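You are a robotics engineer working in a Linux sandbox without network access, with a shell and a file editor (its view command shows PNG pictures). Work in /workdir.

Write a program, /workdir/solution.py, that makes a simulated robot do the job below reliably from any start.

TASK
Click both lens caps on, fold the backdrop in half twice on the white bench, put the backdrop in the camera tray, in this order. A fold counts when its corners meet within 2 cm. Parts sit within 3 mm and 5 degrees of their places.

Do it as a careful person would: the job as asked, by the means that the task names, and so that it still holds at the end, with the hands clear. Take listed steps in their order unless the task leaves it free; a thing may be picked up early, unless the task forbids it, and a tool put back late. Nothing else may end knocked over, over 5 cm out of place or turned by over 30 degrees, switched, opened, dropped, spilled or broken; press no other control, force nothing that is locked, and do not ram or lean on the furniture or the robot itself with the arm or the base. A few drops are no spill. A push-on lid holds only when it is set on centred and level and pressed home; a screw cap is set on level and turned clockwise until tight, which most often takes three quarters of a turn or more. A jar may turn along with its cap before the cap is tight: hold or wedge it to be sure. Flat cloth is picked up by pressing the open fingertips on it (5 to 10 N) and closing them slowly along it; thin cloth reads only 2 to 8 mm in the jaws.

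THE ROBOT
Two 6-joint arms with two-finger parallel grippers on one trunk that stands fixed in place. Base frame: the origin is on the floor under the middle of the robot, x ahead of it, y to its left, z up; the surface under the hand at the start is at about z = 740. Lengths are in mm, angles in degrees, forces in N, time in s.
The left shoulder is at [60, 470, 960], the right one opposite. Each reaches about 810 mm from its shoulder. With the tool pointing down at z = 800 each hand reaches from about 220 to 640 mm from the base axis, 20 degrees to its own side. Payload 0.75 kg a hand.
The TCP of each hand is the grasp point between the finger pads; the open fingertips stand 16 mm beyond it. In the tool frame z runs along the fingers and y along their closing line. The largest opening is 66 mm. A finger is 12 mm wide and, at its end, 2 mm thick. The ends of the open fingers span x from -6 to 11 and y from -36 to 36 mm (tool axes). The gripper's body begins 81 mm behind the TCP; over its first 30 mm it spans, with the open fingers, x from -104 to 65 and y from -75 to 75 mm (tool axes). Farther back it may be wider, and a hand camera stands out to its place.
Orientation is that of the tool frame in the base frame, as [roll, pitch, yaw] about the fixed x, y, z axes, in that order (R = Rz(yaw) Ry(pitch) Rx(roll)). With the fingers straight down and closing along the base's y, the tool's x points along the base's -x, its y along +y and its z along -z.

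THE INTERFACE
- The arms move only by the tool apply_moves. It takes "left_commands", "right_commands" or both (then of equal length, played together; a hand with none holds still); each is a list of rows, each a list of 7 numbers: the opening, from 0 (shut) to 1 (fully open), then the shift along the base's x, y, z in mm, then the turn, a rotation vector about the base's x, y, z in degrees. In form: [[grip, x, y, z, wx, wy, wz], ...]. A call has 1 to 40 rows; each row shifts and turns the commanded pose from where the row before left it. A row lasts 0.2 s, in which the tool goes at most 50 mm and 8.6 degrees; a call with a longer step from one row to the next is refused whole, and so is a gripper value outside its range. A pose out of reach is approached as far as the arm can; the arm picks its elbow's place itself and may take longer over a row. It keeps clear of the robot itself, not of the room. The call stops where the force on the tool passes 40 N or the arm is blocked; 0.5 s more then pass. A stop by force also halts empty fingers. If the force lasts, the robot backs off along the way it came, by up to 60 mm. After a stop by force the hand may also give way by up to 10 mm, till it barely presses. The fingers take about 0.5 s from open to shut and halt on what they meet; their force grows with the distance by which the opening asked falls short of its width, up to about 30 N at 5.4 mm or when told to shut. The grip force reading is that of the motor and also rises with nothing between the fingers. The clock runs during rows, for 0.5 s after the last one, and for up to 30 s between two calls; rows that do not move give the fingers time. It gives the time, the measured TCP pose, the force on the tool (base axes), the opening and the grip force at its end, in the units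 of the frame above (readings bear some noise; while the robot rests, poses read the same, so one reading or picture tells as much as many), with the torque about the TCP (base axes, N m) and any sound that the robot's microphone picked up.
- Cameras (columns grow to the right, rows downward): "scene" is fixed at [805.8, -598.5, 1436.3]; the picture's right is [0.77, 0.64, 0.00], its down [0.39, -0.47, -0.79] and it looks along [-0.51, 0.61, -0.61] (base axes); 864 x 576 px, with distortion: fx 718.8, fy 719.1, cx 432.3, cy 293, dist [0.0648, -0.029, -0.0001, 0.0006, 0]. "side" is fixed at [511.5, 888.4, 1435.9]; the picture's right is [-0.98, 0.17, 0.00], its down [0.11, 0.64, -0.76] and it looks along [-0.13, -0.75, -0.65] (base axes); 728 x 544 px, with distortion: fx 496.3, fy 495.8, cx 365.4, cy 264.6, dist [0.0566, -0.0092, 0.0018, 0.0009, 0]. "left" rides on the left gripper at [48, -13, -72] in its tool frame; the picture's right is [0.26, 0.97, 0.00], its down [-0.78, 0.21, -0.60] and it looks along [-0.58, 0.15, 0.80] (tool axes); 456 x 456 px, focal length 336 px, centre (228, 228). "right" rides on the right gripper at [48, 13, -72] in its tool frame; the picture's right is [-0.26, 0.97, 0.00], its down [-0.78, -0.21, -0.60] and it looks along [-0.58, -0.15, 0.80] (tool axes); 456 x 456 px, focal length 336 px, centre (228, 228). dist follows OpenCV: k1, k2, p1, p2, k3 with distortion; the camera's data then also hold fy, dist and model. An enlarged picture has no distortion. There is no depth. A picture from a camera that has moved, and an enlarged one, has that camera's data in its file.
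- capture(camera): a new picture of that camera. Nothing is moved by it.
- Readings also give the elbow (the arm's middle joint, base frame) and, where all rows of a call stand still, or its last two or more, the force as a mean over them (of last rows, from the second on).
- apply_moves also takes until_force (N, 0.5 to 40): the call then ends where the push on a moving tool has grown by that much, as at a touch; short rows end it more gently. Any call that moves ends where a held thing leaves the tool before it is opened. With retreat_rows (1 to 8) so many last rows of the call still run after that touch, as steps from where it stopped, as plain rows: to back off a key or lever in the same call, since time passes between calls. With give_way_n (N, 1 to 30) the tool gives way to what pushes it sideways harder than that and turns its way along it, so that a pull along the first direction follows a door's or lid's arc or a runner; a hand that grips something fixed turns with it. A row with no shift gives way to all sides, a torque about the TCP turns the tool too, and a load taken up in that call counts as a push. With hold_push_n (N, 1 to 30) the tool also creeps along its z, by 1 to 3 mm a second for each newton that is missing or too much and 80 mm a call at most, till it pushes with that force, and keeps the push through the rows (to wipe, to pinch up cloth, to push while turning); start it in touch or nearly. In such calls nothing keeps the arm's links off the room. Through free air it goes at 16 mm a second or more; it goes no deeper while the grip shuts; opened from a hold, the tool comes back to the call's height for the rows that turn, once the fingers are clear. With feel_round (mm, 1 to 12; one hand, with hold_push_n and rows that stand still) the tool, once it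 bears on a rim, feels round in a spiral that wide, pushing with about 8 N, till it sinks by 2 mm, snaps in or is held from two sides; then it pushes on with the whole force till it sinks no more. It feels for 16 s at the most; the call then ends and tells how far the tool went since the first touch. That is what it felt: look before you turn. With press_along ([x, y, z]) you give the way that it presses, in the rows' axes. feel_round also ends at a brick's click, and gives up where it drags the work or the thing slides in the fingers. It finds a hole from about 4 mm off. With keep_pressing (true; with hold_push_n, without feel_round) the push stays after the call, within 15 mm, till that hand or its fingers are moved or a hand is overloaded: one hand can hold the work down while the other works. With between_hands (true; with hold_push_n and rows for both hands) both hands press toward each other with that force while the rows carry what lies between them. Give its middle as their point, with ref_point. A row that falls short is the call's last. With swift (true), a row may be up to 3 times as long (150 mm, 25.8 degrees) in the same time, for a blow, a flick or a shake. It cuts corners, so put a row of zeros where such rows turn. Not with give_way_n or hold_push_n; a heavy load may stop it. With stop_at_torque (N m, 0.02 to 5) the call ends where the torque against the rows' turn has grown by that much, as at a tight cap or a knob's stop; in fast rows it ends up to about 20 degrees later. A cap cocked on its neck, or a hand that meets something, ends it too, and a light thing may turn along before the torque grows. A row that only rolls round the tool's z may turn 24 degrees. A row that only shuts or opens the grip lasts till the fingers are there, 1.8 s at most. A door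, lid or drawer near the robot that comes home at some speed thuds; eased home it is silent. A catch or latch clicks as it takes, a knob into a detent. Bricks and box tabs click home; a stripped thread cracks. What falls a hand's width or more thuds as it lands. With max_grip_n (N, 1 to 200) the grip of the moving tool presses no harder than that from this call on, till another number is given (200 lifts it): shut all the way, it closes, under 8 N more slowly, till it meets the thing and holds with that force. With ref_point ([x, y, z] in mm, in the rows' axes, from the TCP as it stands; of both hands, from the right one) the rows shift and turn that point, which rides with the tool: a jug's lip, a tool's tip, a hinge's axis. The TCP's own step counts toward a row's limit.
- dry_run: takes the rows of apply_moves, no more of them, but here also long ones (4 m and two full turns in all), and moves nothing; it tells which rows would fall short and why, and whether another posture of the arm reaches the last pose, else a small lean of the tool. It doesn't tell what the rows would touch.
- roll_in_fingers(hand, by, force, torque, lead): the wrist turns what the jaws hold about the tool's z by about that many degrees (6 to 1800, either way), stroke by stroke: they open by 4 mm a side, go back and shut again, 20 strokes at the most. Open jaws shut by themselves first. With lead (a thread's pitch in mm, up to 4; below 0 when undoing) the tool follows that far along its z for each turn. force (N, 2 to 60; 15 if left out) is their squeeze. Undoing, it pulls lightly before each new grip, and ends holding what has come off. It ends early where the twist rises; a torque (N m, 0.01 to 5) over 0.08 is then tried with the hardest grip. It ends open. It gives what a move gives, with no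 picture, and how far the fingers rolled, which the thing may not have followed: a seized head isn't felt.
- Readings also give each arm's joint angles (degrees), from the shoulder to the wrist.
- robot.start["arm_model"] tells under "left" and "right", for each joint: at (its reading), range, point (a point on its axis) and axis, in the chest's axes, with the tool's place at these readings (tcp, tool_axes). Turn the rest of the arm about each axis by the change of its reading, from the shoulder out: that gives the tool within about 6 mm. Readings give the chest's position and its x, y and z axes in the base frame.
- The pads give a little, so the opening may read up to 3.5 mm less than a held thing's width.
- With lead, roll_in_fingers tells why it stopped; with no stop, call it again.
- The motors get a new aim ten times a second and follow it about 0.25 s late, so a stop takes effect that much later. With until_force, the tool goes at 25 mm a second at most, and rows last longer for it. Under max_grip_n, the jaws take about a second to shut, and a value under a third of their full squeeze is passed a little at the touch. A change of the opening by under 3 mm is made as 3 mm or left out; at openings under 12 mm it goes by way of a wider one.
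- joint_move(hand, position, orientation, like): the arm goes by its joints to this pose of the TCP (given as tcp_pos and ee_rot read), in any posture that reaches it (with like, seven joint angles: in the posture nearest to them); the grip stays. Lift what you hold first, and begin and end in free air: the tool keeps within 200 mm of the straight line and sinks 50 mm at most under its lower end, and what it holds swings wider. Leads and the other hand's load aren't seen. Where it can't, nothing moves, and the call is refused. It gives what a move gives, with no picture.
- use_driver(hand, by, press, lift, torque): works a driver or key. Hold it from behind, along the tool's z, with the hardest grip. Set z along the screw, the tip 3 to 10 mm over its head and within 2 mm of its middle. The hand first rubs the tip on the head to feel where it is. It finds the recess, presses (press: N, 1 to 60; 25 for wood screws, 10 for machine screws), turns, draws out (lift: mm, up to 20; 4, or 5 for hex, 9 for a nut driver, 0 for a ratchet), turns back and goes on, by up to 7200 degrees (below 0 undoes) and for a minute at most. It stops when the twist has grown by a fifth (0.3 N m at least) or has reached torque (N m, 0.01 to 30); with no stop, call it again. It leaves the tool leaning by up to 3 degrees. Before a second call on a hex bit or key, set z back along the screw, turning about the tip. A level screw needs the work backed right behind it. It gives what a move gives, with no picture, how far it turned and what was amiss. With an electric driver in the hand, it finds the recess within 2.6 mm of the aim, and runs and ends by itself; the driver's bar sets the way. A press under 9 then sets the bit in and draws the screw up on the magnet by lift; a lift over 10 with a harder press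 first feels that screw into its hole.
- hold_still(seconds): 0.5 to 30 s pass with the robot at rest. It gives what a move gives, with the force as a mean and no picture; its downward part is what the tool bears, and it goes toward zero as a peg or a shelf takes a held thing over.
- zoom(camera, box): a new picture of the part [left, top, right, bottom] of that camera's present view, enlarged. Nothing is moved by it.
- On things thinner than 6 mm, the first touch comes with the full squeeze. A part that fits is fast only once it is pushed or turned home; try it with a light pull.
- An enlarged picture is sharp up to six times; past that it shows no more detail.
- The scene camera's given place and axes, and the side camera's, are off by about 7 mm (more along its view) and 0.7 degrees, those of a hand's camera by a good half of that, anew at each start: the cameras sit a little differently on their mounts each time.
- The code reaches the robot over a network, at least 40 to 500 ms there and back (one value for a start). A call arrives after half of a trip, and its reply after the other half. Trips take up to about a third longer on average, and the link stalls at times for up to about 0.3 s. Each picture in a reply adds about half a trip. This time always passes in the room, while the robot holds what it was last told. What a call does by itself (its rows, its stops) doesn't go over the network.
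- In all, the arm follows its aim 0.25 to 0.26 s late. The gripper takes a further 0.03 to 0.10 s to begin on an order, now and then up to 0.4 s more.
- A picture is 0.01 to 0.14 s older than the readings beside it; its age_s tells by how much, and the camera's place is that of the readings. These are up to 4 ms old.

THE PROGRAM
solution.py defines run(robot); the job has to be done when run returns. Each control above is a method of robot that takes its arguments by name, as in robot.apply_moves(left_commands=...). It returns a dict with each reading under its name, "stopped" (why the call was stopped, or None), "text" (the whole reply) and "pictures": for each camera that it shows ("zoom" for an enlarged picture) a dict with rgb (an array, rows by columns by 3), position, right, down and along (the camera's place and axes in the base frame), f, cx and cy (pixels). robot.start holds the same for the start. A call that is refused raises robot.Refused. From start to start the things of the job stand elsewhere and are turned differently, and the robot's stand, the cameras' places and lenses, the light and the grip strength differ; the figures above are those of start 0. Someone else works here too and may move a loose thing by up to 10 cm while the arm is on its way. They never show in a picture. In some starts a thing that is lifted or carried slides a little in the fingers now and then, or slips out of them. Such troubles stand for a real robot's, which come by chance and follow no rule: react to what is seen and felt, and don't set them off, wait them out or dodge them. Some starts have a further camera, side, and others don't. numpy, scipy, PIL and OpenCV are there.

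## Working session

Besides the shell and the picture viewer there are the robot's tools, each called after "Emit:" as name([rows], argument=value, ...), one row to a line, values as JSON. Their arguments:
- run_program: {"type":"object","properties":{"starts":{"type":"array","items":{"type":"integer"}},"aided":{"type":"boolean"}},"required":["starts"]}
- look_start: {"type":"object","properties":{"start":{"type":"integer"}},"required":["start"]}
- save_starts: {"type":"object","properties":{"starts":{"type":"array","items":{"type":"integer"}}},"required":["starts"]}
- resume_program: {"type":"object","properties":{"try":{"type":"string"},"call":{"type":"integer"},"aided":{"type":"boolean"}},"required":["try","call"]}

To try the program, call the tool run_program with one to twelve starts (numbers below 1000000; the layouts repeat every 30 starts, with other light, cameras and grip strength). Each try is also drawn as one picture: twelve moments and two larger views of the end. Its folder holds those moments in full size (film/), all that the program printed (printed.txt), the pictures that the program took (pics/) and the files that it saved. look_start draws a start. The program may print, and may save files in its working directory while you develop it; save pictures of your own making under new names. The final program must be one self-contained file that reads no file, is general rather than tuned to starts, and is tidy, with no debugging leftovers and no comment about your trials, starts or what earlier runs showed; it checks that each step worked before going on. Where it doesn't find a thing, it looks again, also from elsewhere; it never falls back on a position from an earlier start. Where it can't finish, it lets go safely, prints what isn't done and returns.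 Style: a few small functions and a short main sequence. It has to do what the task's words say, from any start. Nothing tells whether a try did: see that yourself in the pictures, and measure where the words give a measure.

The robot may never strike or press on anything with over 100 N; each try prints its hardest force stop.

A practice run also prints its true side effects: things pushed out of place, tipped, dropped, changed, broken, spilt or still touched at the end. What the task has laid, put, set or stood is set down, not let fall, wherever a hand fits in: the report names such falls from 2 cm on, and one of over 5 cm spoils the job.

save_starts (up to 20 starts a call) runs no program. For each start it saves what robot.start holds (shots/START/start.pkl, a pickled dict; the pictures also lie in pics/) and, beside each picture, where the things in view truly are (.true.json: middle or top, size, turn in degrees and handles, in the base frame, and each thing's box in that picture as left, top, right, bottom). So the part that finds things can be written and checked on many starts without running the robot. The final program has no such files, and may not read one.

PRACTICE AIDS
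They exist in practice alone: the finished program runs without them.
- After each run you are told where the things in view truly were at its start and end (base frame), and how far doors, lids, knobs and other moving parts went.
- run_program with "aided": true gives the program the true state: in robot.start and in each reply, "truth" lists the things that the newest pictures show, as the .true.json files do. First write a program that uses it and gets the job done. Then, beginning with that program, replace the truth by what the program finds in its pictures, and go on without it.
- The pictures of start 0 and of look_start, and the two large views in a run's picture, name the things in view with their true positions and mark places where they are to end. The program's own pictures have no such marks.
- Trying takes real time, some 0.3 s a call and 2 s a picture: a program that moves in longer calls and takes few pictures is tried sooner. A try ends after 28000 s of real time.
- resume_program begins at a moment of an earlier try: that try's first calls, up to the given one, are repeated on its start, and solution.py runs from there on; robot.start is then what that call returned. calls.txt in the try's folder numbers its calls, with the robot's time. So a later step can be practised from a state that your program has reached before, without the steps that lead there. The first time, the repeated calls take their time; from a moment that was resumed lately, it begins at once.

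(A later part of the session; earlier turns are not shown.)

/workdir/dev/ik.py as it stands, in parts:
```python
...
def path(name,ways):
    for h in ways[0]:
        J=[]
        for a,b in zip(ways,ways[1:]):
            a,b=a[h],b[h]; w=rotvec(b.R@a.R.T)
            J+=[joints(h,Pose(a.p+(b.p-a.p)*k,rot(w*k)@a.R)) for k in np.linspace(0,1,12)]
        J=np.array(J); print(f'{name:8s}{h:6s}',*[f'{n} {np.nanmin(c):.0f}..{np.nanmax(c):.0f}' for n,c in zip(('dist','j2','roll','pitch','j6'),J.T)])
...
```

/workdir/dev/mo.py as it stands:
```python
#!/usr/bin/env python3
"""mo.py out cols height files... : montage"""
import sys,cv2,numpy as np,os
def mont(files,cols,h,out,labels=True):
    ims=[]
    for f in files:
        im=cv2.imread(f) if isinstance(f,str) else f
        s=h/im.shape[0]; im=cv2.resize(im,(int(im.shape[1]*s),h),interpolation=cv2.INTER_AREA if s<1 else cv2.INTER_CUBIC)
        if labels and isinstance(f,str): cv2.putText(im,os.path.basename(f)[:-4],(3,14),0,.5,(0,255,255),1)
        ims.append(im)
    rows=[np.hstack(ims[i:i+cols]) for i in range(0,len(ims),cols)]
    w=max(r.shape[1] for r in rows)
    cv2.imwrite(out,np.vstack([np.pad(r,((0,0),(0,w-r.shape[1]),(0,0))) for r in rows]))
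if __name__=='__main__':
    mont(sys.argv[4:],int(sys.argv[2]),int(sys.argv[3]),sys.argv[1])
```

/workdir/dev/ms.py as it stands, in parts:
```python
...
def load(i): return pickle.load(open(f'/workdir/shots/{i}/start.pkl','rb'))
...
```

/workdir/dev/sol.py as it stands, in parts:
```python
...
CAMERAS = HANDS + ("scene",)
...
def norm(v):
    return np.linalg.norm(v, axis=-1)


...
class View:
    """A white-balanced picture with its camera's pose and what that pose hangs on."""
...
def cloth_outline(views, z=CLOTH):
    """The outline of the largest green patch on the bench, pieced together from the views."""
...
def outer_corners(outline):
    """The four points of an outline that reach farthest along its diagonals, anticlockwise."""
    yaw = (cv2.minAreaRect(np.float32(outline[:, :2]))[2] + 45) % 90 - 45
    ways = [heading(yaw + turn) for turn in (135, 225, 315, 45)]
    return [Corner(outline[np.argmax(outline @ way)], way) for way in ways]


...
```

```bash
cd /workdir; for d in $(ls -dv runs/046_start*); do echo -n "${d##*start}: "; grep -E '^REP (prestroke|stroked)|^LOW|^PAIR' $d/log.txt | sed -E 's/REP (p|s).* at \[([0-9]+), (-?[0-9]+).*/\1\2,\3/' | tr -s ' ' | tr '\n' ' '; echo; done; python3 dev/mo.py m.png 6 300 runs/046_start45/p*_{low,over}.png runs/046_start46/p*_{low,over}.png
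```

```text
9: PAIR [-2. 6.] [2. 6.] LOW [-6. 5.] [[-7.0, 6.0, 1.0], [-10.0, -0.0, 2.0]] p547,-179 s553,-179 p552,-180 s560,-177 
23: PAIR [0. 6.] [-2. 4.] LOW [-8. 10.] [[-20.0, 7.0, 1.0], [-19.0, 3.0, 3.0]] p539,-173 s541,-176 p541,-177 s545,-178 
24: PAIR [2. 6.] [0. 4.] LOW [-6. 4.] [[-7.0, 1.0, 2.0], [-8.0, -3.0, 3.0]] p552,-179 s557,-179 p556,-179 s563,-179 
31: PAIR [-1. 3.] [2. 6.] LOW [-4. 7.] [[-0.0, 8.0, 2.0], [-3.0, 2.0, 2.0]] p554,-172 s558,-173 p557,-174 s559,-176 
33: PAIR [-3. 9.] [0. 4.] LOW [-9. 7.] [[-12.0, 2.0, 1.0], [-12.0, -2.0, 3.0]] p547,-175 s552,-174 p551,-175 s554,-176 
35: PAIR [-2. 7.] [3. 6.] LOW [-6. 6.] [[-1.0, 2.0, 1.0], [-3.0, -3.0, 2.0]] p556,-181 s562,-183 p560,-185 s566,-184 
38: PAIR [-2. 8.] [0. 5.] LOW [-8. 11.] [[-8.0, 13.0, 1.0], [-8.0, 8.0, 3.0]] p553,-166 s554,-166 p554,-166 s560,-163 
39: PAIR [1. 6.] [1. 6.] LOW [-11. 7.] [[-13.0, 8.0, 1.0], [-13.0, 2.0, 3.0]] p546,-174 s548,-174 p546,-175 s553,-171 
42: PAIR [-3. 7.] [-1. 4.] LOW [-8. 10.] [[-8.0, 4.0, 1.0], [-8.0, 1.0, 3.0]] p551,-174 s556,-176 p555,-177 s560,-176 
45: PAIR [-2. 6.] [-3. 3.] LOW [-4. 13.] [[-11.0, 4.0, 2.0], [-8.0, 1.0, 4.0]] p551,-176 s557,-178 p556,-179 s565,-173 
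46: PAIR [-1. 6.] [2. 9.] LOW [-10. 8.] [[-8.0, 12.0, 1.0], [-11.0, 4.0, 2.0]] p547,-173 s555,-174 p550,-177 s557,-175 
49: PAIR [-2. 7.] [0. 5.] LOW [-5. 6.] [[-4.0, 13.0, 1.0], [-4.0, 8.0, 3.0]] p557,-168 s560,-172 p559,-173 s569,-165 
```

View /workdir/m.png

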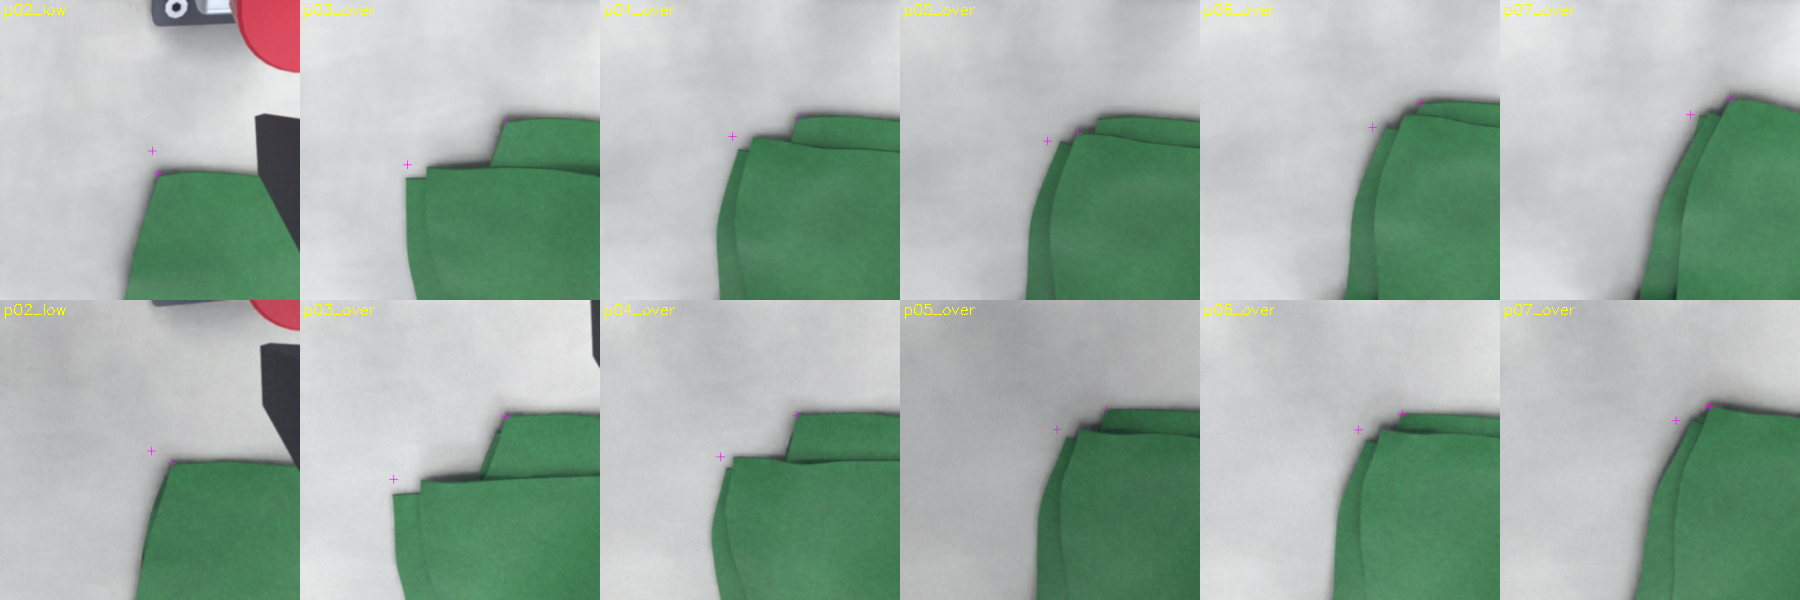

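```bash
cd /workdir
grep -h '^ADJ' runs/04[126]*/log.txt | awk 'NR%2==0' | sed -E "s/[{}':,]//g" | awk '{print "L"$3,"R"$5,"S"$7,$10,$11}' | sort | uniq -c | awk '{printf "%s %s %s %s %s; ",$2,$3,$4,$5,$6}'; echo; python3 - <<'E'
import sys,pickle; sys.path.insert(0,'dev')
from sol import *
import json,glob
for s in range(30):
    st=pickle.load(open(f'shots/{s}/start.pkl','rb'))
    out=[]
    for cam in CAMERAS:
        p=st['pictures'][cam]; lv=p['rgb'].min(axis=2); w=np.median(p['rgb'][lv>=np.percentile(lv,80)],axis=0)
        v=View(cam,cv2.GaussianBlur((p['rgb']/w).astype(np.float32),(0,0),1.),np.array(p['position']),np.array([p[k] for k in("right","down","along")]),p['f'],np.array([p['cx'],p['cy']]),None,None)
        out.append(v)
    T=np.array([[350,154],[403,-125],[639,-96],[592,188]])
    e=lambda vs:[int(norm(c.p[:2]-t)) for c,t in zip(outer_corners(cloth_outline(vs)),T)]
    print(s,np.round(out[2].origin).astype(int).tolist(),e(out[2:]),e(out),end=' | ' if s%2==0 else '\n')
E
```

```text
L10 R8 S4 0.3 1.2; L10 R8 S4 0.4 0.9; L10 R9 S4 0.2 0.9; L10 R9 S4 0.3 0.9; L10 R9 S4 0.3 1.1; L10 R9 S4 0.3 1.2; L10 R9 S4 0.4 1.0; L10 R9 S4 0.4 1.3; L10 R9 S4 0.4 5.4; L10 R9 S4 0.5 1.3; L11 R9 S4 0.4 0.9; L8 R9 S4 0.5 1.6; L9 R10 S4 0.4 1.2; L9 R8 S4 0.4 0.9; L9 R8 S4 0.4 1.0; L9 R8 S4 0.5 1.1; L9 R9 S4 0.2 0.5; L9 R9 S4 0.3 0.7; L9 R9 S4 0.3 0.8; L9 R9 S4 0.3 0.9; L9 R9 S4 0.3 1.0; L9 R9 S4 0.4 0.7; L9 R9 S4 0.4 0.9; L9 R9 S4 0.4 1.0; L9 R9 S4 0.4 1.1; L9 R9 S4 0.5 1.0; L9 R9 S4 0.5 1.7; L9 R9 S4 0.7 1.8; 
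0 [806, -598, 1436] [15, 16, 15, 13] [21, 16, 15, 12] | 1 [561, 885, 1429] [9, 17, 12, 8] [9, 14, 27, 8]
2 [815, -532, 1485] [20, 16, 17, 20] [28, 16, 17, 20] | 3 [617, -608, 1520] [8, 9, 7, 9] [8, 14, 23, 9]
4 [-256, -374, 1543] [23, 18, 23, 26] [16, 18, 23, 21] | 5 [812, -1031, 2106] [1, 4, 5, 4] [29, 4, 38, 4]
6 [640, -659, 1419] [2, 7, 3, 7] [6, 6, 15, 8] | 7 [428, -690, 1490] [16, 15, 15, 19] [16, 6, 19, 19]
8 [555, 872, 1453] [17, 13, 20, 16] [24, 13, 20, 34] | 9 [816, -685, 1848] [19, 16, 14, 17] [19, 3, 5, 17]
10 [810, -673, 1935] [5, 6, 7, 7] [5, 8, 1, 19] | 11 [727, 764, 1502] [21, 18, 25, 16] [7, 18, 24, 16]
12 [587, 908, 1371] [20, 22, 23, 21] [1, 22, 14, 12] | 13 [683, -581, 1507] [10, 9, 6, 9] [10, 16, 6, 13]
14 [346, -1099, 1539] [21, 20, 21, 25] [21, 20, 23, 28] | 15 [502, -731, 1381] [8, 11, 10, 9] [8, 34, 32, 15]
16 [749, 803, 1430] [15, 8, 20, 13] [15, 8, 20, 56] | 17 [824, 580, 1607] [8, 8, 10, 6] [8, 8, 10, 6]
18 [824, -948, 1641] [12, 14, 12, 7] [8, 20, 12, 7] | 19 [452, -917, 1734] [15, 13, 17, 17] [16, 13, 17, 17]
20 [714, -458, 1653] [3, 3, 1, 3] [3, 13, 1, 39] | 21 [808, 467, 1677] [15, 19, 14, 14] [15, 19, 14, 27]
22 [691, -609, 1461] [7, 4, 6, 8] [7, 11, 6, 20] | 23 [742, -477, 1572] [10, 12, 9, 9] [18, 25, 9, 9]
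24 [799, 496, 1662] [3, 7, 5, 8] [3, 7, 5, 8] | 25 [824, -478, 1515] [11, 12, 11, 12] [11, 12, 19, 10]
26 [516, 813, 1530] [10, 1, 11, 8] [14, 1, 11, 19] | 27 [375, 737, 1617] [16, 25, 24, 16] [16, 9, 36, 16]
28 [338, -627, 1536] [14, 10, 9, 12] [11, 7, 9, 12] | 29 [775, -514, 1540] [15, 7, 9, 14] [15, 15, 9, 35]
```

```bash
cd /workdir && wc -l dev/sol.py dev/wrap.py && sed -n 1,330p dev/sol.py
```

```text
  883 dev/sol.py
  161 dev/wrap.py
 1044 total
"""Cap the stereo camera's lenses, fold the backdrop twice and lay it in the camera tray.

Lengths are in mm, angles in degrees. A pose is (place of the fingertips, tool axes).
"""
from collections import namedtuple
from dataclasses import dataclass, replace

import cv2
import numpy as np
from scipy import ndimage
from scipy.optimize import least_squares
from scipy.spatial.transform import Rotation

HANDS = ("left", "right")
CAMERAS = HANDS + ("scene",)
SIGN = {"left": 1.0, "right": -1.0}
UP = np.array([0.0, 0.0, 1.0])
BENCH = 740.0
CLOTH = BENCH + 1.0
OPENING = 66.0
TIP = np.array([3.0, 0.0, 16.0])            # middle of the fingertips in the tool frame
WRIST, REACH = 216.0, 570.0                 # fingertips to wrist, and wrist to shoulder at the most
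TIP_CORNER = np.array([8.0, 33.0, 16.0])    # the corner of an open fingertip that its camera sees

Pose = namedtuple("Pose", "p R")
Corner = namedtuple("Corner", "p out")


class Trouble(Exception):
    """A step that could not be finished."""


# ---------------------------------------------------------------- geometry

def norm(v):
    return np.linalg.norm(v, axis=-1)


def unit(v):
    return np.asarray(v, float) / norm(v)[..., None]


def rot(degrees):
    return cv2.Rodrigues(np.radians(np.asarray(degrees, float)))[0]


def rotvec(R):
    return Rotation.from_matrix(R).as_rotvec(degrees=True)


def at(xy, z):
    return np.array([xy[0], xy[1], z], float)


def bearing(v):
    return np.degrees(np.arctan2(v[1], v[0]))


def heading(yaw):
    return rot(yaw * UP)[:, 0]


def down(yaw=0.0, lean=0.0):
    """Fingers down, the camera looking toward yaw, the tips leaning that way."""
    return rot(yaw * UP) @ rot([0, -lean, 0]) @ np.diag([-1.0, 1.0, -1.0])


# ---------------------------------------------------------------- robot and cameras

@dataclass
class View:
    """A white-balanced picture with its camera's pose and what that pose hangs on."""
    camera: str
    rgb: np.ndarray
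    origin: np.ndarray
    axes: np.ndarray
    f: float
    centre: np.ndarray
    mount: Pose
    twists: np.ndarray

    def corrected(self, errors):
        """errors: six joint offsets, then the camera's turn and shift on its mount."""
        turn, shift = np.split(self.twists @ errors[:6], 2)
        p, R = self.mount
        return replace(self, origin=p + shift + rot(turn) @ (self.origin - p + R @ errors[9:]),
                       axes=self.axes @ (rot(turn) @ rot(R @ errors[6:9])).T)

    def project(self, points):
        q = (np.asarray(points) - self.origin) @ self.axes.T
        return self.centre + self.f * q[..., :2] / np.maximum(q[..., 2:], 1.0)

    def onto(self, pixels, z):
        """Where the pixels' rays meet the level z."""
        q = (np.asarray(pixels, float) - self.centre) / self.f
        rays = q @ self.axes[:2] + self.axes[2]
        return self.origin + rays * (z - self.origin[2]) / np.minimum(rays[..., 2:], -1e-3)


class Arm:
    """One arm's last readings and the TCP pose that it was last told to take."""

    def __init__(self, hand, start):
        self.hand, self.model = hand, start["arm_model"][hand]
        self.chest = Pose(np.array(start["chest position"]), np.array(start["chest axes"]).T)
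        self.shoulder = self.chest.p + self.chest.R @ self.model["point"][1]
        self.read(start)
        self.aim, self.opening = self.tcp, OPENING

    def read(self, reply):
        value = lambda name: np.array(reply[f"{self.hand}_{name}"], float)
        self.tcp = Pose(value("tcp_pos"), Rotation.from_euler("xyz", value("ee_rot"), degrees=True).as_matrix())
        self.force, self.width, self.joints = value("force"), float(value("width")), value("joint angles")
        (p, R), twists = self.chest, []
        for angle, zero, axis, point in zip(self.joints, *map(self.model.get, ("at", "axis", "point"))):
            if any(axis):
                axis, point = R @ axis, p + R @ point
                twists.append(np.r_[axis, np.radians(np.cross(axis, self.tcp.p - point))])
                Q = rot(axis * (angle - zero))
                p, R = point + Q @ (p - point), Q @ R
        self.twists = np.array(twists).T


class Rig:
    """The robot, with poses and pictures corrected by the calibration."""

    def __init__(self, robot):
        self.robot = robot
        self.arms = {hand: Arm(hand, robot.start) for hand in HANDS}
        self.errors = {camera: np.zeros(12) for camera in CAMERAS}
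        self.white, self.size, self.fingers = {}, {}, {}
        for camera, picture in robot.start["pictures"].items():
            level = picture["rgb"].min(axis=2)
            self.white[camera] = np.median(picture["rgb"][level >= np.percentile(level, 80)], axis=0)
            self.size[camera] = np.array(level.shape[::-1])

    def pose(self, hand):
        arm = self.arms[hand]
        turn, shift = np.split(arm.twists @ self.errors[hand][:6], 2)
        R = rot(turn) @ arm.tcp.R
        return Pose(arm.tcp.p + shift + R @ TIP, R)

    def leaned(self, hand, p, R):
        """The pose with the least lean, away from the shoulder, at which the arm reaches p."""
        away = p - self.arms[hand].shoulder
        axis = unit(np.cross(away, UP))
        turns = (rot(axis * lean) @ R for lean in range(0, 60, 2))
        return Pose(p, next((Q for Q in turns if norm(away - WRIST * Q[:, 2]) < REACH), R))

    def raw_view(self, camera, box=None):
        box = np.r_[0, 0, self.size[camera]] if box is None else box
        shot = self.robot.zoom(camera=camera, box=[int(v) for v in box])["pictures"]["zoom"]
        arm = self.arms.get(camera)
        rgb = cv2.GaussianBlur((shot["rgb"] / self.white[camera]).astype(np.float32), (0, 0), 1.0)
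        return View(camera, rgb, np.array(shot["position"]), np.array([shot[k] for k in ("right", "down", "along")]),
                    shot["f"], np.array([shot["cx"], shot["cy"]]) - 0.5,
                    arm.tcp if arm else Pose(np.array(shot["position"]), np.eye(3)),
                    arm.twists if arm else np.zeros((6, 6)))

    def view(self, camera, box=None):
        return self.raw_view(camera, box).corrected(self.errors[camera])

    def box(self, view, point, radius):
        """The part of a whole view that shows a ball round the point."""
        half = max(view.f * radius / norm(point - view.origin), self.size[view.camera].min() / 12)
        half = min(half, self.size[view.camera].min() / 2)
        middle = np.clip(view.project(point), half, self.size[view.camera] - half)
        return np.r_[middle - half, middle + half]

    def play(self, rows, **options):
        """Run rows {hand: [[opening, shift, turn], ...]}; false if the robot stopped them."""
        for first in range(0, len(next(iter(rows.values()))), 40):
            part = {hand: np.array(r[first:first + 40], float) for hand, r in rows.items()}
            self.reply = self.robot.apply_moves(**options, **{
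                f"{hand}_commands": (r / np.r_[OPENING, np.ones(6)]).tolist() for hand, r in part.items()})
            cut = self.reply["stopped"] or "out of reach" in self.reply["text"]
            for hand, arm in self.arms.items():
                arm.read(self.reply)
                for row in part.get(hand, []):
                    arm.opening, arm.aim = row[0], arm.tcp if cut else Pose(arm.aim.p + row[1:4], rot(row[4:]) @ arm.aim.R)
            if cut:
                return False
        return True

    def move(self, goals, speed=150.0, opening=None, onward=False, **options):
        """Take hands through poses {hand: pose or list}. onward keeps the aim's lead over the tool."""
        legs = {}
        for hand, poses in goals.items():
            arm, now = self.arms[hand], self.pose(hand)
            base = arm.aim if onward else arm.tcp
            aims = [arm.aim] + [Pose(base.p + (g.p - g.R @ TIP) - (now.p - now.R @ TIP), base.R @ now.R.T @ g.R)
                                for g in (poses if isinstance(poses, list) else [poses])]
            legs[hand] = np.array([np.r_[b.p - a.p, rotvec(b.R @ a.R.T)] for a, b in zip(aims, aims[1:])])
        counts = np.max([np.maximum(norm(leg[:, :3]) / (0.2 * speed), norm(leg[:, 3:]) / 8.0)
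                         for leg in legs.values()], axis=0).astype(int) + 1
        return self.play({hand: [np.r_[self.arms[hand].opening if opening is None else opening, step]
                                 for step in np.repeat(leg / counts[:, None], counts, axis=0)]
                          for hand, leg in legs.items()}, **options)

    def settle(self, goals, within=1.5, tries=3):
        """Take up what the soft joints lag behind the goals."""
        for _ in range(tries):
            off = {hand: goal for hand, goal in goals.items()
                   if max(norm(goal.p - self.pose(hand).p), 2 * norm(rotvec(goal.R @ self.pose(hand).R.T))) > within}
            if not off:
                break
            self.move(off, onward=True)

    def swing(self, hand, goal, wrist):
        """Go to a pose by the joints, with the three wrist joints near these angles."""
        arm, now = self.arms[hand], self.pose(hand)
        like = np.r_[arm.joints[:4], wrist]
        arm.aim = Pose(arm.tcp.p + (goal.p - goal.R @ TIP) - (now.p - now.R @ TIP), arm.tcp.R @ now.R.T @ goal.R)
        self.reply = self.robot.joint_move(hand=hand, position=arm.aim.p.tolist(), like=like.tolist(),
                                           orientation=Rotation.from_matrix(arm.aim.R).as_euler("xyz", degrees=True).tolist())
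        arm.read(self.reply)

    def shift(self, shifts, speed=60.0):
        """Shift the aims {hand: vector}."""
        count = int(max(norm(s) for s in shifts.values()) / (0.2 * speed)) + 1
        return self.play({hand: [np.r_[self.arms[hand].opening, s / count, 0, 0, 0]] * count
                          for hand, s in shifts.items()})

    def grip(self, hands, opening, rows=1):
        return self.play({hand: [np.r_[o, np.zeros(6)] for o in np.linspace(self.arms[hand].opening, opening, rows + 1)[1:]]
                          for hand in hands})


# ---------------------------------------------------------------- seeing

def green(view):
    r, g, b = np.moveaxis(view.rgb, 2, 0)
    return (g - np.maximum((r + b) / 2, np.maximum(r, b) - 0.05)) / (g + 0.05) > 0.125


def hidden(view):
    """Pixels beside the fingers, other dark things or the picture's border."""
    mask = ndimage.binary_opening((view.rgb[..., 1] < 0.33) & ~green(view), iterations=2)
    return ndimage.binary_dilation(mask, iterations=4, border_value=1)


def contours(mask):
    found = cv2.findContours(mask.astype(np.uint8), cv2.RETR_EXTERNAL, cv2.CHAIN_APPROX_NONE)[0]
    return [c[:, 0] for c in found if len(c) > 20]


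def area(points):
    return cv2.contourArea(np.float32(points[:, :2]))


def in_reach(point):
    return 200 < point[0] < 800 and abs(point[1]) < 650


def cloth_outline(views, z=CLOTH):
    """The outline of the largest green patch on the bench, pieced together from the views."""
    plan, origin = np.zeros((1600, 1000), np.uint8), np.array([0, -800])
    for view in views:
        for points in (view.onto(c, z) for c in contours(green(view))):
            if in_reach(points.mean(axis=0)):
                cv2.fillPoly(plan, [np.int32(np.round(points[:, :2] - origin))], 1)
    outline = max((c for c in contours(plan) if area(c) > 8000), key=area, default=None)
    return None if outline is None else np.c_[outline + origin, np.full(len(outline), z)]


def outer_corners(outline):
    """The four points of an outline that reach farthest along its diagonals, anticlockwise."""
    yaw = (cv2.minAreaRect(np.float32(outline[:, :2]))[2] + 45) % 90 - 45
    ways = [heading(yaw + turn) for turn in (135, 225, 315, 45)]
    return [Corner(outline[np.argmax(outline @ way)], way) for way in ways]


def find_corner(view, guess, radius=50.0, edge=22.0):
    """The cloth corner near a guess, as the crossing of its two edges; None unless plainly seen."""
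    best, covered = None, hidden(view)
    for pixels in contours(green(view)):
        points = view.onto(pixels, guess.p[2])
        reach = np.where(norm(points - guess.p) < radius, points @ guess.out, -np.inf)
        if np.isfinite(reach.max()) and (best is None or reach.max() > best[0]):
            best = reach.max(), np.roll(points, -reach.argmax(), axis=0), np.roll(pixels, -reach.argmax(), axis=0)
    if best is None:
        return None
    _, points, pixels = best
    lines, seen = [], ~covered[pixels[:, 1], pixels[:, 0]]
    for run, clear in ((points, seen), (points[::-1], seen[::-1])):
        far = norm(run - points[0])
        end = np.argmax((far > edge) | ~clear)
        part = run[:end][far[:end] > 3]
        if len(part) < 4 or far[end] < 0.6 * edge:
            return None
        middle = part.mean(axis=0)
        way = np.linalg.svd(part - middle, full_matrices=False)[2][0]
        lines.append((middle, way * np.sign(way @ (middle - points[0]))))
    (a, u), (b, v) = lines
    if abs(u @ v) > 0.65:
        return None
    point = a + u * np.cross(b - a, v)[2] / np.cross(u, v)[2]
    return Corner(point, -unit(u + v)) if norm(point - points[0]) < 6 else None


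def finger_pixels(views):
    """A hand camera's pixels that are dark in every view."""
    return ndimage.binary_opening(np.max([v.rgb[..., 1] + green(v) for v in views], axis=0) < 0.5)


def fingertips(view, fingers):
    """The corners of the open fingertips, as (point, pixel)."""
    labels, found = ndimage.label(fingers)[0], []
    for side in (-1, 1):
        corner = TIP_CORNER * [1, side, 1]
        points = view.mount.p + np.array([corner, corner + [1, -0.8 * side, 0], corner + [0, 8 * side, -25]]) @ view.mount.R.T
        pixel, beyond, shank = view.project(points)
        spots = np.argwhere(labels > 0)[:, ::-1]
        finger = labels[tuple(spots[norm(spots - shank).argmin()][::-1])]
        spots = np.argwhere(labels == finger)[:, ::-1]
        spots, way = spots[norm(spots - pixel) < 70], unit(beyond - pixel)
        reach = spots @ way
        found.append((points[0], spots[reach > reach.max() - 1].mean(axis=0) + 1.5 * way))
    return found


# ---------------------------------------------------------------- calibration

def adjust(sights, tips, marks):
    """Fit every camera's errors and the marks' places to sights (view, mark number, pixel)."""
    spread = np.r_[np.tile(np.r_[0.8, 0.8, 0.8, 1.8, 1.8, 1.8, [0.35] * 3, [6.0] * 3], 2),
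                   [1.0] * 6, [0.6] * 3, [7.0] * 3, np.tile([40.0, 40.0, 0.7], len(marks))]

    def unpack(x):
        x = x * spread
```

```bash
cd /workdir && sed -n 330,620p dev/sol.py
```

```text
        x = x * spread
        return dict(zip(CAMERAS, x[:36].reshape(3, 12))), marks + x[36:].reshape(-1, 3)

    def misfit(x):
        errors, places = unpack(x)
        gaps = [(v.corrected(errors[v.camera]).project(places[i]) - pixel) * 500 / v.f for v, i, pixel in sights]
        gaps += [v.corrected(np.r_[np.zeros(6), errors[v.camera][6:]]).project(p) - pixel for v, p, pixel in tips]
        return np.concatenate([g / (1 + g @ g / 9) ** 0.25 for g in gaps] + [x])

    fit = least_squares(misfit, np.zeros(len(spread)), max_nfev=40)
    return unpack(fit.x) + (norm(fit.fun[:-len(spread)].reshape(-1, 2)),)


def calibrate(rig):
    """Find the arms' and cameras' errors from the cloth's corners, seen from several sides."""
    whole = rig.raw_view("scene")
    outline = cloth_outline([whole])
    middle = outline.mean(axis=0)
    close = rig.raw_view("scene", rig.box(whole, middle, 1.1 * norm(outline - middle).max()))
    corners = [find_corner(close, c) or c for c in outer_corners(cloth_outline([close]))]
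    views, tips = {"scene": [close], "left": [], "right": []}, []
    for back, aside, height, yaw in ((130, 170, 300, 45), (40, 240, 240, 85), (170, 170, 200, 15), (30, 150, 130, 10)):
        rig.move({hand: Pose(middle + [-back, SIGN[hand] * aside, height], down(-SIGN[hand] * yaw)) for hand in HANDS},
                 speed=220, opening=OPENING)
        rig.grip(HANDS, OPENING)
        for hand in HANDS:
            views[hand].append(rig.raw_view(hand))
    for hand in HANDS:
        rig.fingers[hand] = finger_pixels(views[hand])
        tips += [(views[hand][0], *tip) for tip in fingertips(views[hand][0], rig.fingers[hand])]
    for radius in (70, 25):
        sights = []
        for raw in sum(views.values(), []):
            view = raw.corrected(rig.errors[raw.camera])
            found = [find_corner(view, corner, radius) for corner in corners]
            sights += [(raw, i, view.project(c.p)) for i, c in enumerate(found) if c]
        rig.errors, places, gaps = adjust(sights, tips, np.array([at(c.p, CLOTH) for c in corners]))
        corners = [Corner(p, c.out) for p, c in zip(places, corners)]
    return corners


# ---------------------------------------------------------------- lens caps

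CAP_RADIUS, CAP_HEIGHT = 20.3, 15.0
GLASS_RADIUS, GLASS = 13.5, BENCH + 86.0


def red(view):
    r, g, b = np.moveaxis(view.rgb, 2, 0)
    return (r - np.maximum(g, b)) / (r + 0.05) > 0.17


def blue(view):
    r, g, b = np.moveaxis(view.rgb, 2, 0)
    return (b - r) / (b + 0.08) > 0.24


def fit_round(view, pixels, radius, height, top, play):
    """The middle of the top of an upright round thing with this outline; its top lies about play off top."""
    if len(pixels) < 15:
        return None
    pixels = pixels[::len(pixels) // 100 + 1]
    guess = view.onto(pixels, top).mean(axis=0)
    grain = 0.3 + norm(guess - view.origin) / view.f

    def misfit(x):
        a, b = (view.onto(pixels, z)[:, :2] - x[:2] for z in (x[2], x[2] - height))
        share = np.clip(np.sum(a * (a - b), axis=1) / norm(a - b) ** 2, 0, 1)
        gaps = (norm(a + share[:, None] * (b - a)) - x[3]) / grain
        return np.r_[gaps / (1 + gaps ** 2) ** 0.25, (x[2] - top) / play, (x[3] - radius) / grain * 2]

    fit = least_squares(misfit, np.r_[guess, radius], max_nfev=30)
    good = view.onto(pixels, fit.x[2])[abs(fit.fun[:-2]) < 1]
    fits = len(good) > 0.7 * len(pixels) and area(good) > radius ** 2 and norm(fit.fun[-2:]) < 4
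    return fit.x[:3] if fits and in_reach(fit.x) else None


def find_caps(view, top=BENCH + CAP_HEIGHT, play=2.0):
    clear = ~ndimage.binary_dilation((view.rgb[..., 0] < 0.4) & ~red(view), iterations=3, border_value=1)
    found = [fit_round(view, c[clear[c[:, 1], c[:, 0]]], CAP_RADIUS, CAP_HEIGHT, top, play) for c in contours(red(view))]
    return [p for p in found if p is not None]


def find_lenses(view, play=2.0):
    found = [fit_round(view, c, GLASS_RADIUS, 0.1, GLASS, play) for c in contours(blue(view))]
    return [p for p in found if p is not None]


def nearest(points, guess, within):
    return min((p for p in points if norm((p - guess)[:2]) < within), key=lambda p: norm(p - guess), default=None)


def cap_yaw(cap, low, tall):
    """The hand's yaw that keeps fingers and camera farthest from the low and the tall things round a cap."""
    def room(yaw):
        ahead, aside = heading(yaw)[:2], heading(yaw + 90)[:2]
        tips = cap[:2] + np.outer([-36, -25, 25, 36], aside)
        bulk = cap[:2] + np.r_[np.outer([-65, -35, 35, 65], aside), np.outer([-45, -80], ahead)]
        gaps = [norm(p[:2] - tips).min() - 6 for p in low] + [norm(p[:2] - bulk).min() - 45 for p in tall]
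        return min(gaps + [25]) - 0.05 * abs(yaw)
    return max(range(-90, 91, 10), key=room)


def close_up(rig, hand, point, radius):
    return rig.view(hand, rig.box(rig.view(hand), point, radius))


def lower(rig, goals, heights, speed=30.0):
    """Come down over the goals in stages: joints that keep their direction keep their lag, so it can be taken up."""
    for stage, height in enumerate(heights):
        rig.move({hand: Pose(g.p + height * UP, g.R) for hand, g in goals.items()}, speed, onward=stage > 0)


def rise(rig, hands, z, speed=100.0):
    rig.move({h: Pose(at(rig.pose(h).p, max(z, rig.pose(h).p[2])), rig.pose(h).R) for h in hands}, speed)


def search(rig, find, count):
    """Look over the bench with the hand cameras, from one place after another, till so many things are found."""
    found = []
    for x, y, yaw in ((330, 250, 0), (330, 130, 0), (430, 300, 0), (380, 170, 50), (400, 350, -50)):
        rig.move({h: Pose(np.array([x, SIGN[h] * y, BENCH + 240]), down(SIGN[h] * yaw, -10)) for h in HANDS},
                 speed=200, opening=OPENING)
        for hand in HANDS[::-1]:
            found += [p for p in find(rig.view(hand)) if nearest(found, p, 30) is None]
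            if len(found) >= count:
                return found
    return found


def locate_lenses(rig):
    """The hand that is to cap the lenses, and their places as that hand sees them, the nearer one first."""
    lenses = sorted(search(rig, find_lenses, 2), key=lambda p: p[0])
    if len(lenses) != 2:
        raise Trouble("the two lenses were not found")
    hand = min(HANDS, key=lambda h: norm(rig.arms[h].shoulder - lenses[0]))
    for i, lens in enumerate(lenses):
        rig.move({hand: Pose(lens + 35 * UP, down())})
        seen = nearest(find_lenses(close_up(rig, hand, lens, 35)), lens, 20)
        lenses[i] = lens if seen is None else seen
    return hand, lenses


def pick_cap(rig, hand, lenses):
    """Take a loose cap from the bench; where it stood, or None if the hand came up empty."""
    def loose(view):
        return [p for p in find_caps(view) if nearest(lenses, p, 450) is not None]

    caps = search(rig, loose, 1)
    if not caps:
        raise Trouble("no loose lens cap was found")
    cap = min(caps, key=lambda p: norm(p - lenses[0]))
    rig.move({hand: Pose(cap + [-10, 0, 150], down())})
    view = rig.view(hand)
    others = [view.onto(c[::4], BENCH + 8) for c in contours(green(view) | red(view))]
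    cap = nearest(loose(view), cap, 120)
    if cap is None:
        return None
    R = down(cap_yaw(cap, [p for points in others for p in points if norm(p - cap) > 35], lenses))
    rig.move({hand: [Pose(at(cap, GLASS + 40), R), Pose(at(cap, BENCH + 35), R)]}, speed=100)
    cap = nearest(find_caps(close_up(rig, hand, cap, 40)), cap, 15)
    if cap is not None:
        lower(rig, {hand: Pose(at(cap, BENCH + 3), R)}, (20, 12, 0), speed=20)
        rig.grip([hand], 0, rows=4)
    rise(rig, [hand], GLASS + 50)
    return Pose(at(cap, BENCH + 3), R) if cap is not None and holds_cap(rig, hand) else None


def holds_cap(rig, hand):
    return abs(rig.arms[hand].width - 2 * CAP_RADIUS) < 4


def slide_on(rig, hand, lens):
    """Lower the held cap over a lens; true once it is centred and has passed the rim."""
    rig.move({hand: Pose(lens + 50 * UP, down())}, speed=100)
    lower(rig, {hand: Pose(lens, down())}, (32,))
    tips = rig.pose(hand).p
    top = nearest(find_caps(close_up(rig, hand, tips + 10 * UP, 35), tips[2] + 10, 5.0), tips, 15)
    if top is None:
        return False
    goal = lens + CAP_HEIGHT * UP - (top - tips)
    for height, play in ((17, 10), (9, 10), (2, 2.5), (-9, 3)):
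        rig.move({hand: Pose(goal + height * UP, down())}, 30, onward=True)
        if norm((rig.pose(hand).p - goal)[:2]) > play:
            return False
    return rig.pose(hand).p[2] < goal[2] - 5


def press_cap(rig, hand, lens):
    """Set the held cap on a lens and press it home; true if it clicked."""
    for _ in range(4):
        if holds_cap(rig, hand) and slide_on(rig, hand, lens):
            rig.play({hand: [np.zeros(7)] * 8}, hold_push_n=22, feel_round=2)
            return "snap" in rig.reply["text"]
    return False


def cap_lenses(rig):
    hand, lenses = locate_lenses(rig)
    for lens in lenses:
        for _ in range(4):
            place = pick_cap(rig, hand, lenses)
            clicked = place is not None and press_cap(rig, hand, lens)
            if not clicked and holds_cap(rig, hand):
                rise(rig, [hand], GLASS + 50)
                rig.move({hand: [Pose(at(place.p, GLASS + 45), place.R), Pose(place.p + 20 * UP, place.R)]}, speed=100)
                lower(rig, {hand: place}, (10, -2), speed=20)
            rig.grip([hand], 56, rows=2)
            rise(rig, [hand], GLASS + 50, speed=60)
            if clicked and nearest(find_caps(close_up(rig, hand, lens, 40), GLASS + 2, 4.0), lens, 4) is not None:
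                break
        else:
            raise Trouble("a lens cap would not click on")


# ---------------------------------------------------------------- backdrop

WIDTH, DEPTH = 400.0, 338.0                 # the backdrop drawn taut
PACKET = np.array([192.0, 165.0] * 2)       # its sides when folded twice
WORK = np.array([455.0, 25.0, CLOTH])       # the part of the bench that both hands reach
DIAGONALS = np.array([[-1, 1, 0], [-1, -1, 0], [1, -1, 0], [1, 1, 0]])
FLAT = WORK + DIAGONALS * [DEPTH / 2, WIDTH / 2, 0]
SLANT = -6.0                                # of the first fold, so that the left hand reaches its far end
# Laying the hanging cloth down: ahead of the place of release, height, speed, tilts of the hands.
LAY = ((90, 190, 80, (15, 0)), (205, 175, 80, (40, 35)), (190, 155, 40, (45, 32)),
       (120, 125, 80, (50, 30)), (25, 45, 80, (55, 30)), (0, 25, 80, (55, 30)))
# Turning the strip's left half over like a page: share of the way, ahead, height, roll, tilt, yaw.
PAGE = ((0.12, 40, 62, 45, 62, 0), (0.30, 110, 89, 80, 71, 0), (0.50, 150, 98, 110, 75, -5),
        (0.72, 130, 86, 140, 75, -15), (0.87, 80, 60, 160, 68, -22), (0.925, 30, 40, 165, 60, -25))
# Steering the page's corner home: how far ahead and left it is to reach, and from how far ahead it shows.
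MATCH = (((19, 7, 0), 5), ((19, 7, 0), 5), ((8, -3, 0), 5), ((8, 0, 0), -15))


def tilted(yaw, tilt, roll=90):
    """Fingers tilted toward yaw and rolled about their length; at 90 one is above the other."""
    return rot(yaw * UP) @ rot([0, -tilt, 0]) @ down(roll)


def outline_near(view, point, radius):
    """The plainly seen points of the cloth's outline round a point."""
    covered = hidden(view)
    points = np.concatenate([view.onto(c[~covered[c[:, 1], c[:, 0]]], point[2]) for c in contours(green(view))]
                            + [np.zeros((0, 3))])
    return points[norm(points - point) < radius]


def find_edge(view, guess):
    """The point of the cloth's edge that is level with a guess; None unless plainly seen."""
    points = outline_near(view, guess.p, 40) - guess.p
    along = np.cross(UP, guess.out)
    if len(points) < 15:
        return None
    slope, offset = np.polyfit(points @ along, points @ guess.out, 1)
    return Corner(guess.p + offset * guess.out, unit(guess.out - slope * along))


def farthest(points, way, otherwise):
    return points[np.argmax(points @ way)] if len(points) else otherwise


def cloth_corners(rig):
    """The cloth's corners, anticlockwise from the near left one."""
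    for back, aside in ((120, 185), (60, 280), (150, 90)):
        rig.move({h: Pose(WORK + [-back, SIGN[h] * aside, 230], down(0, -12)) for h in HANDS}, 200, OPENING)
        views = {camera: rig.view(camera) for camera in CAMERAS}
        outline = cloth_outline(views.values())
        if outline is not None:
            return [find_corner(views[hand], corner, 25, 30) or corner
                    for corner, hand in zip(outer_corners(outline), ("left", "right", "right", "left"))]
    raise Trouble("the backdrop was not found")


def sides(corners):
    return np.array([norm(a.p - b.p) for a, b in zip(corners, corners[1:] + corners[:1])])


def touch(rig, goals, opening, depth):
    """Set the fingertips down at the goals, softly, and lean on them by depth."""
    rig.move({h: Pose(g.p + 25 * UP, g.R) for h, g in goals.items()}, 80, opening)
    for height, speed in ((18, 30), (9, 30), (-depth, 18)):
        rig.move({h: Pose(g.p + height * UP, g.R) for h, g in goals.items()}, speed, onward=True)


def shut(rig, hands):
    if not rig.grip(hands, 0, rows=6):
        rig.grip(hands, 0, rows=4)


def holds_cloth(rig, hand):
    return rig.arms[hand].opening == 0 and rig.arms[hand].width > 1.0
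```

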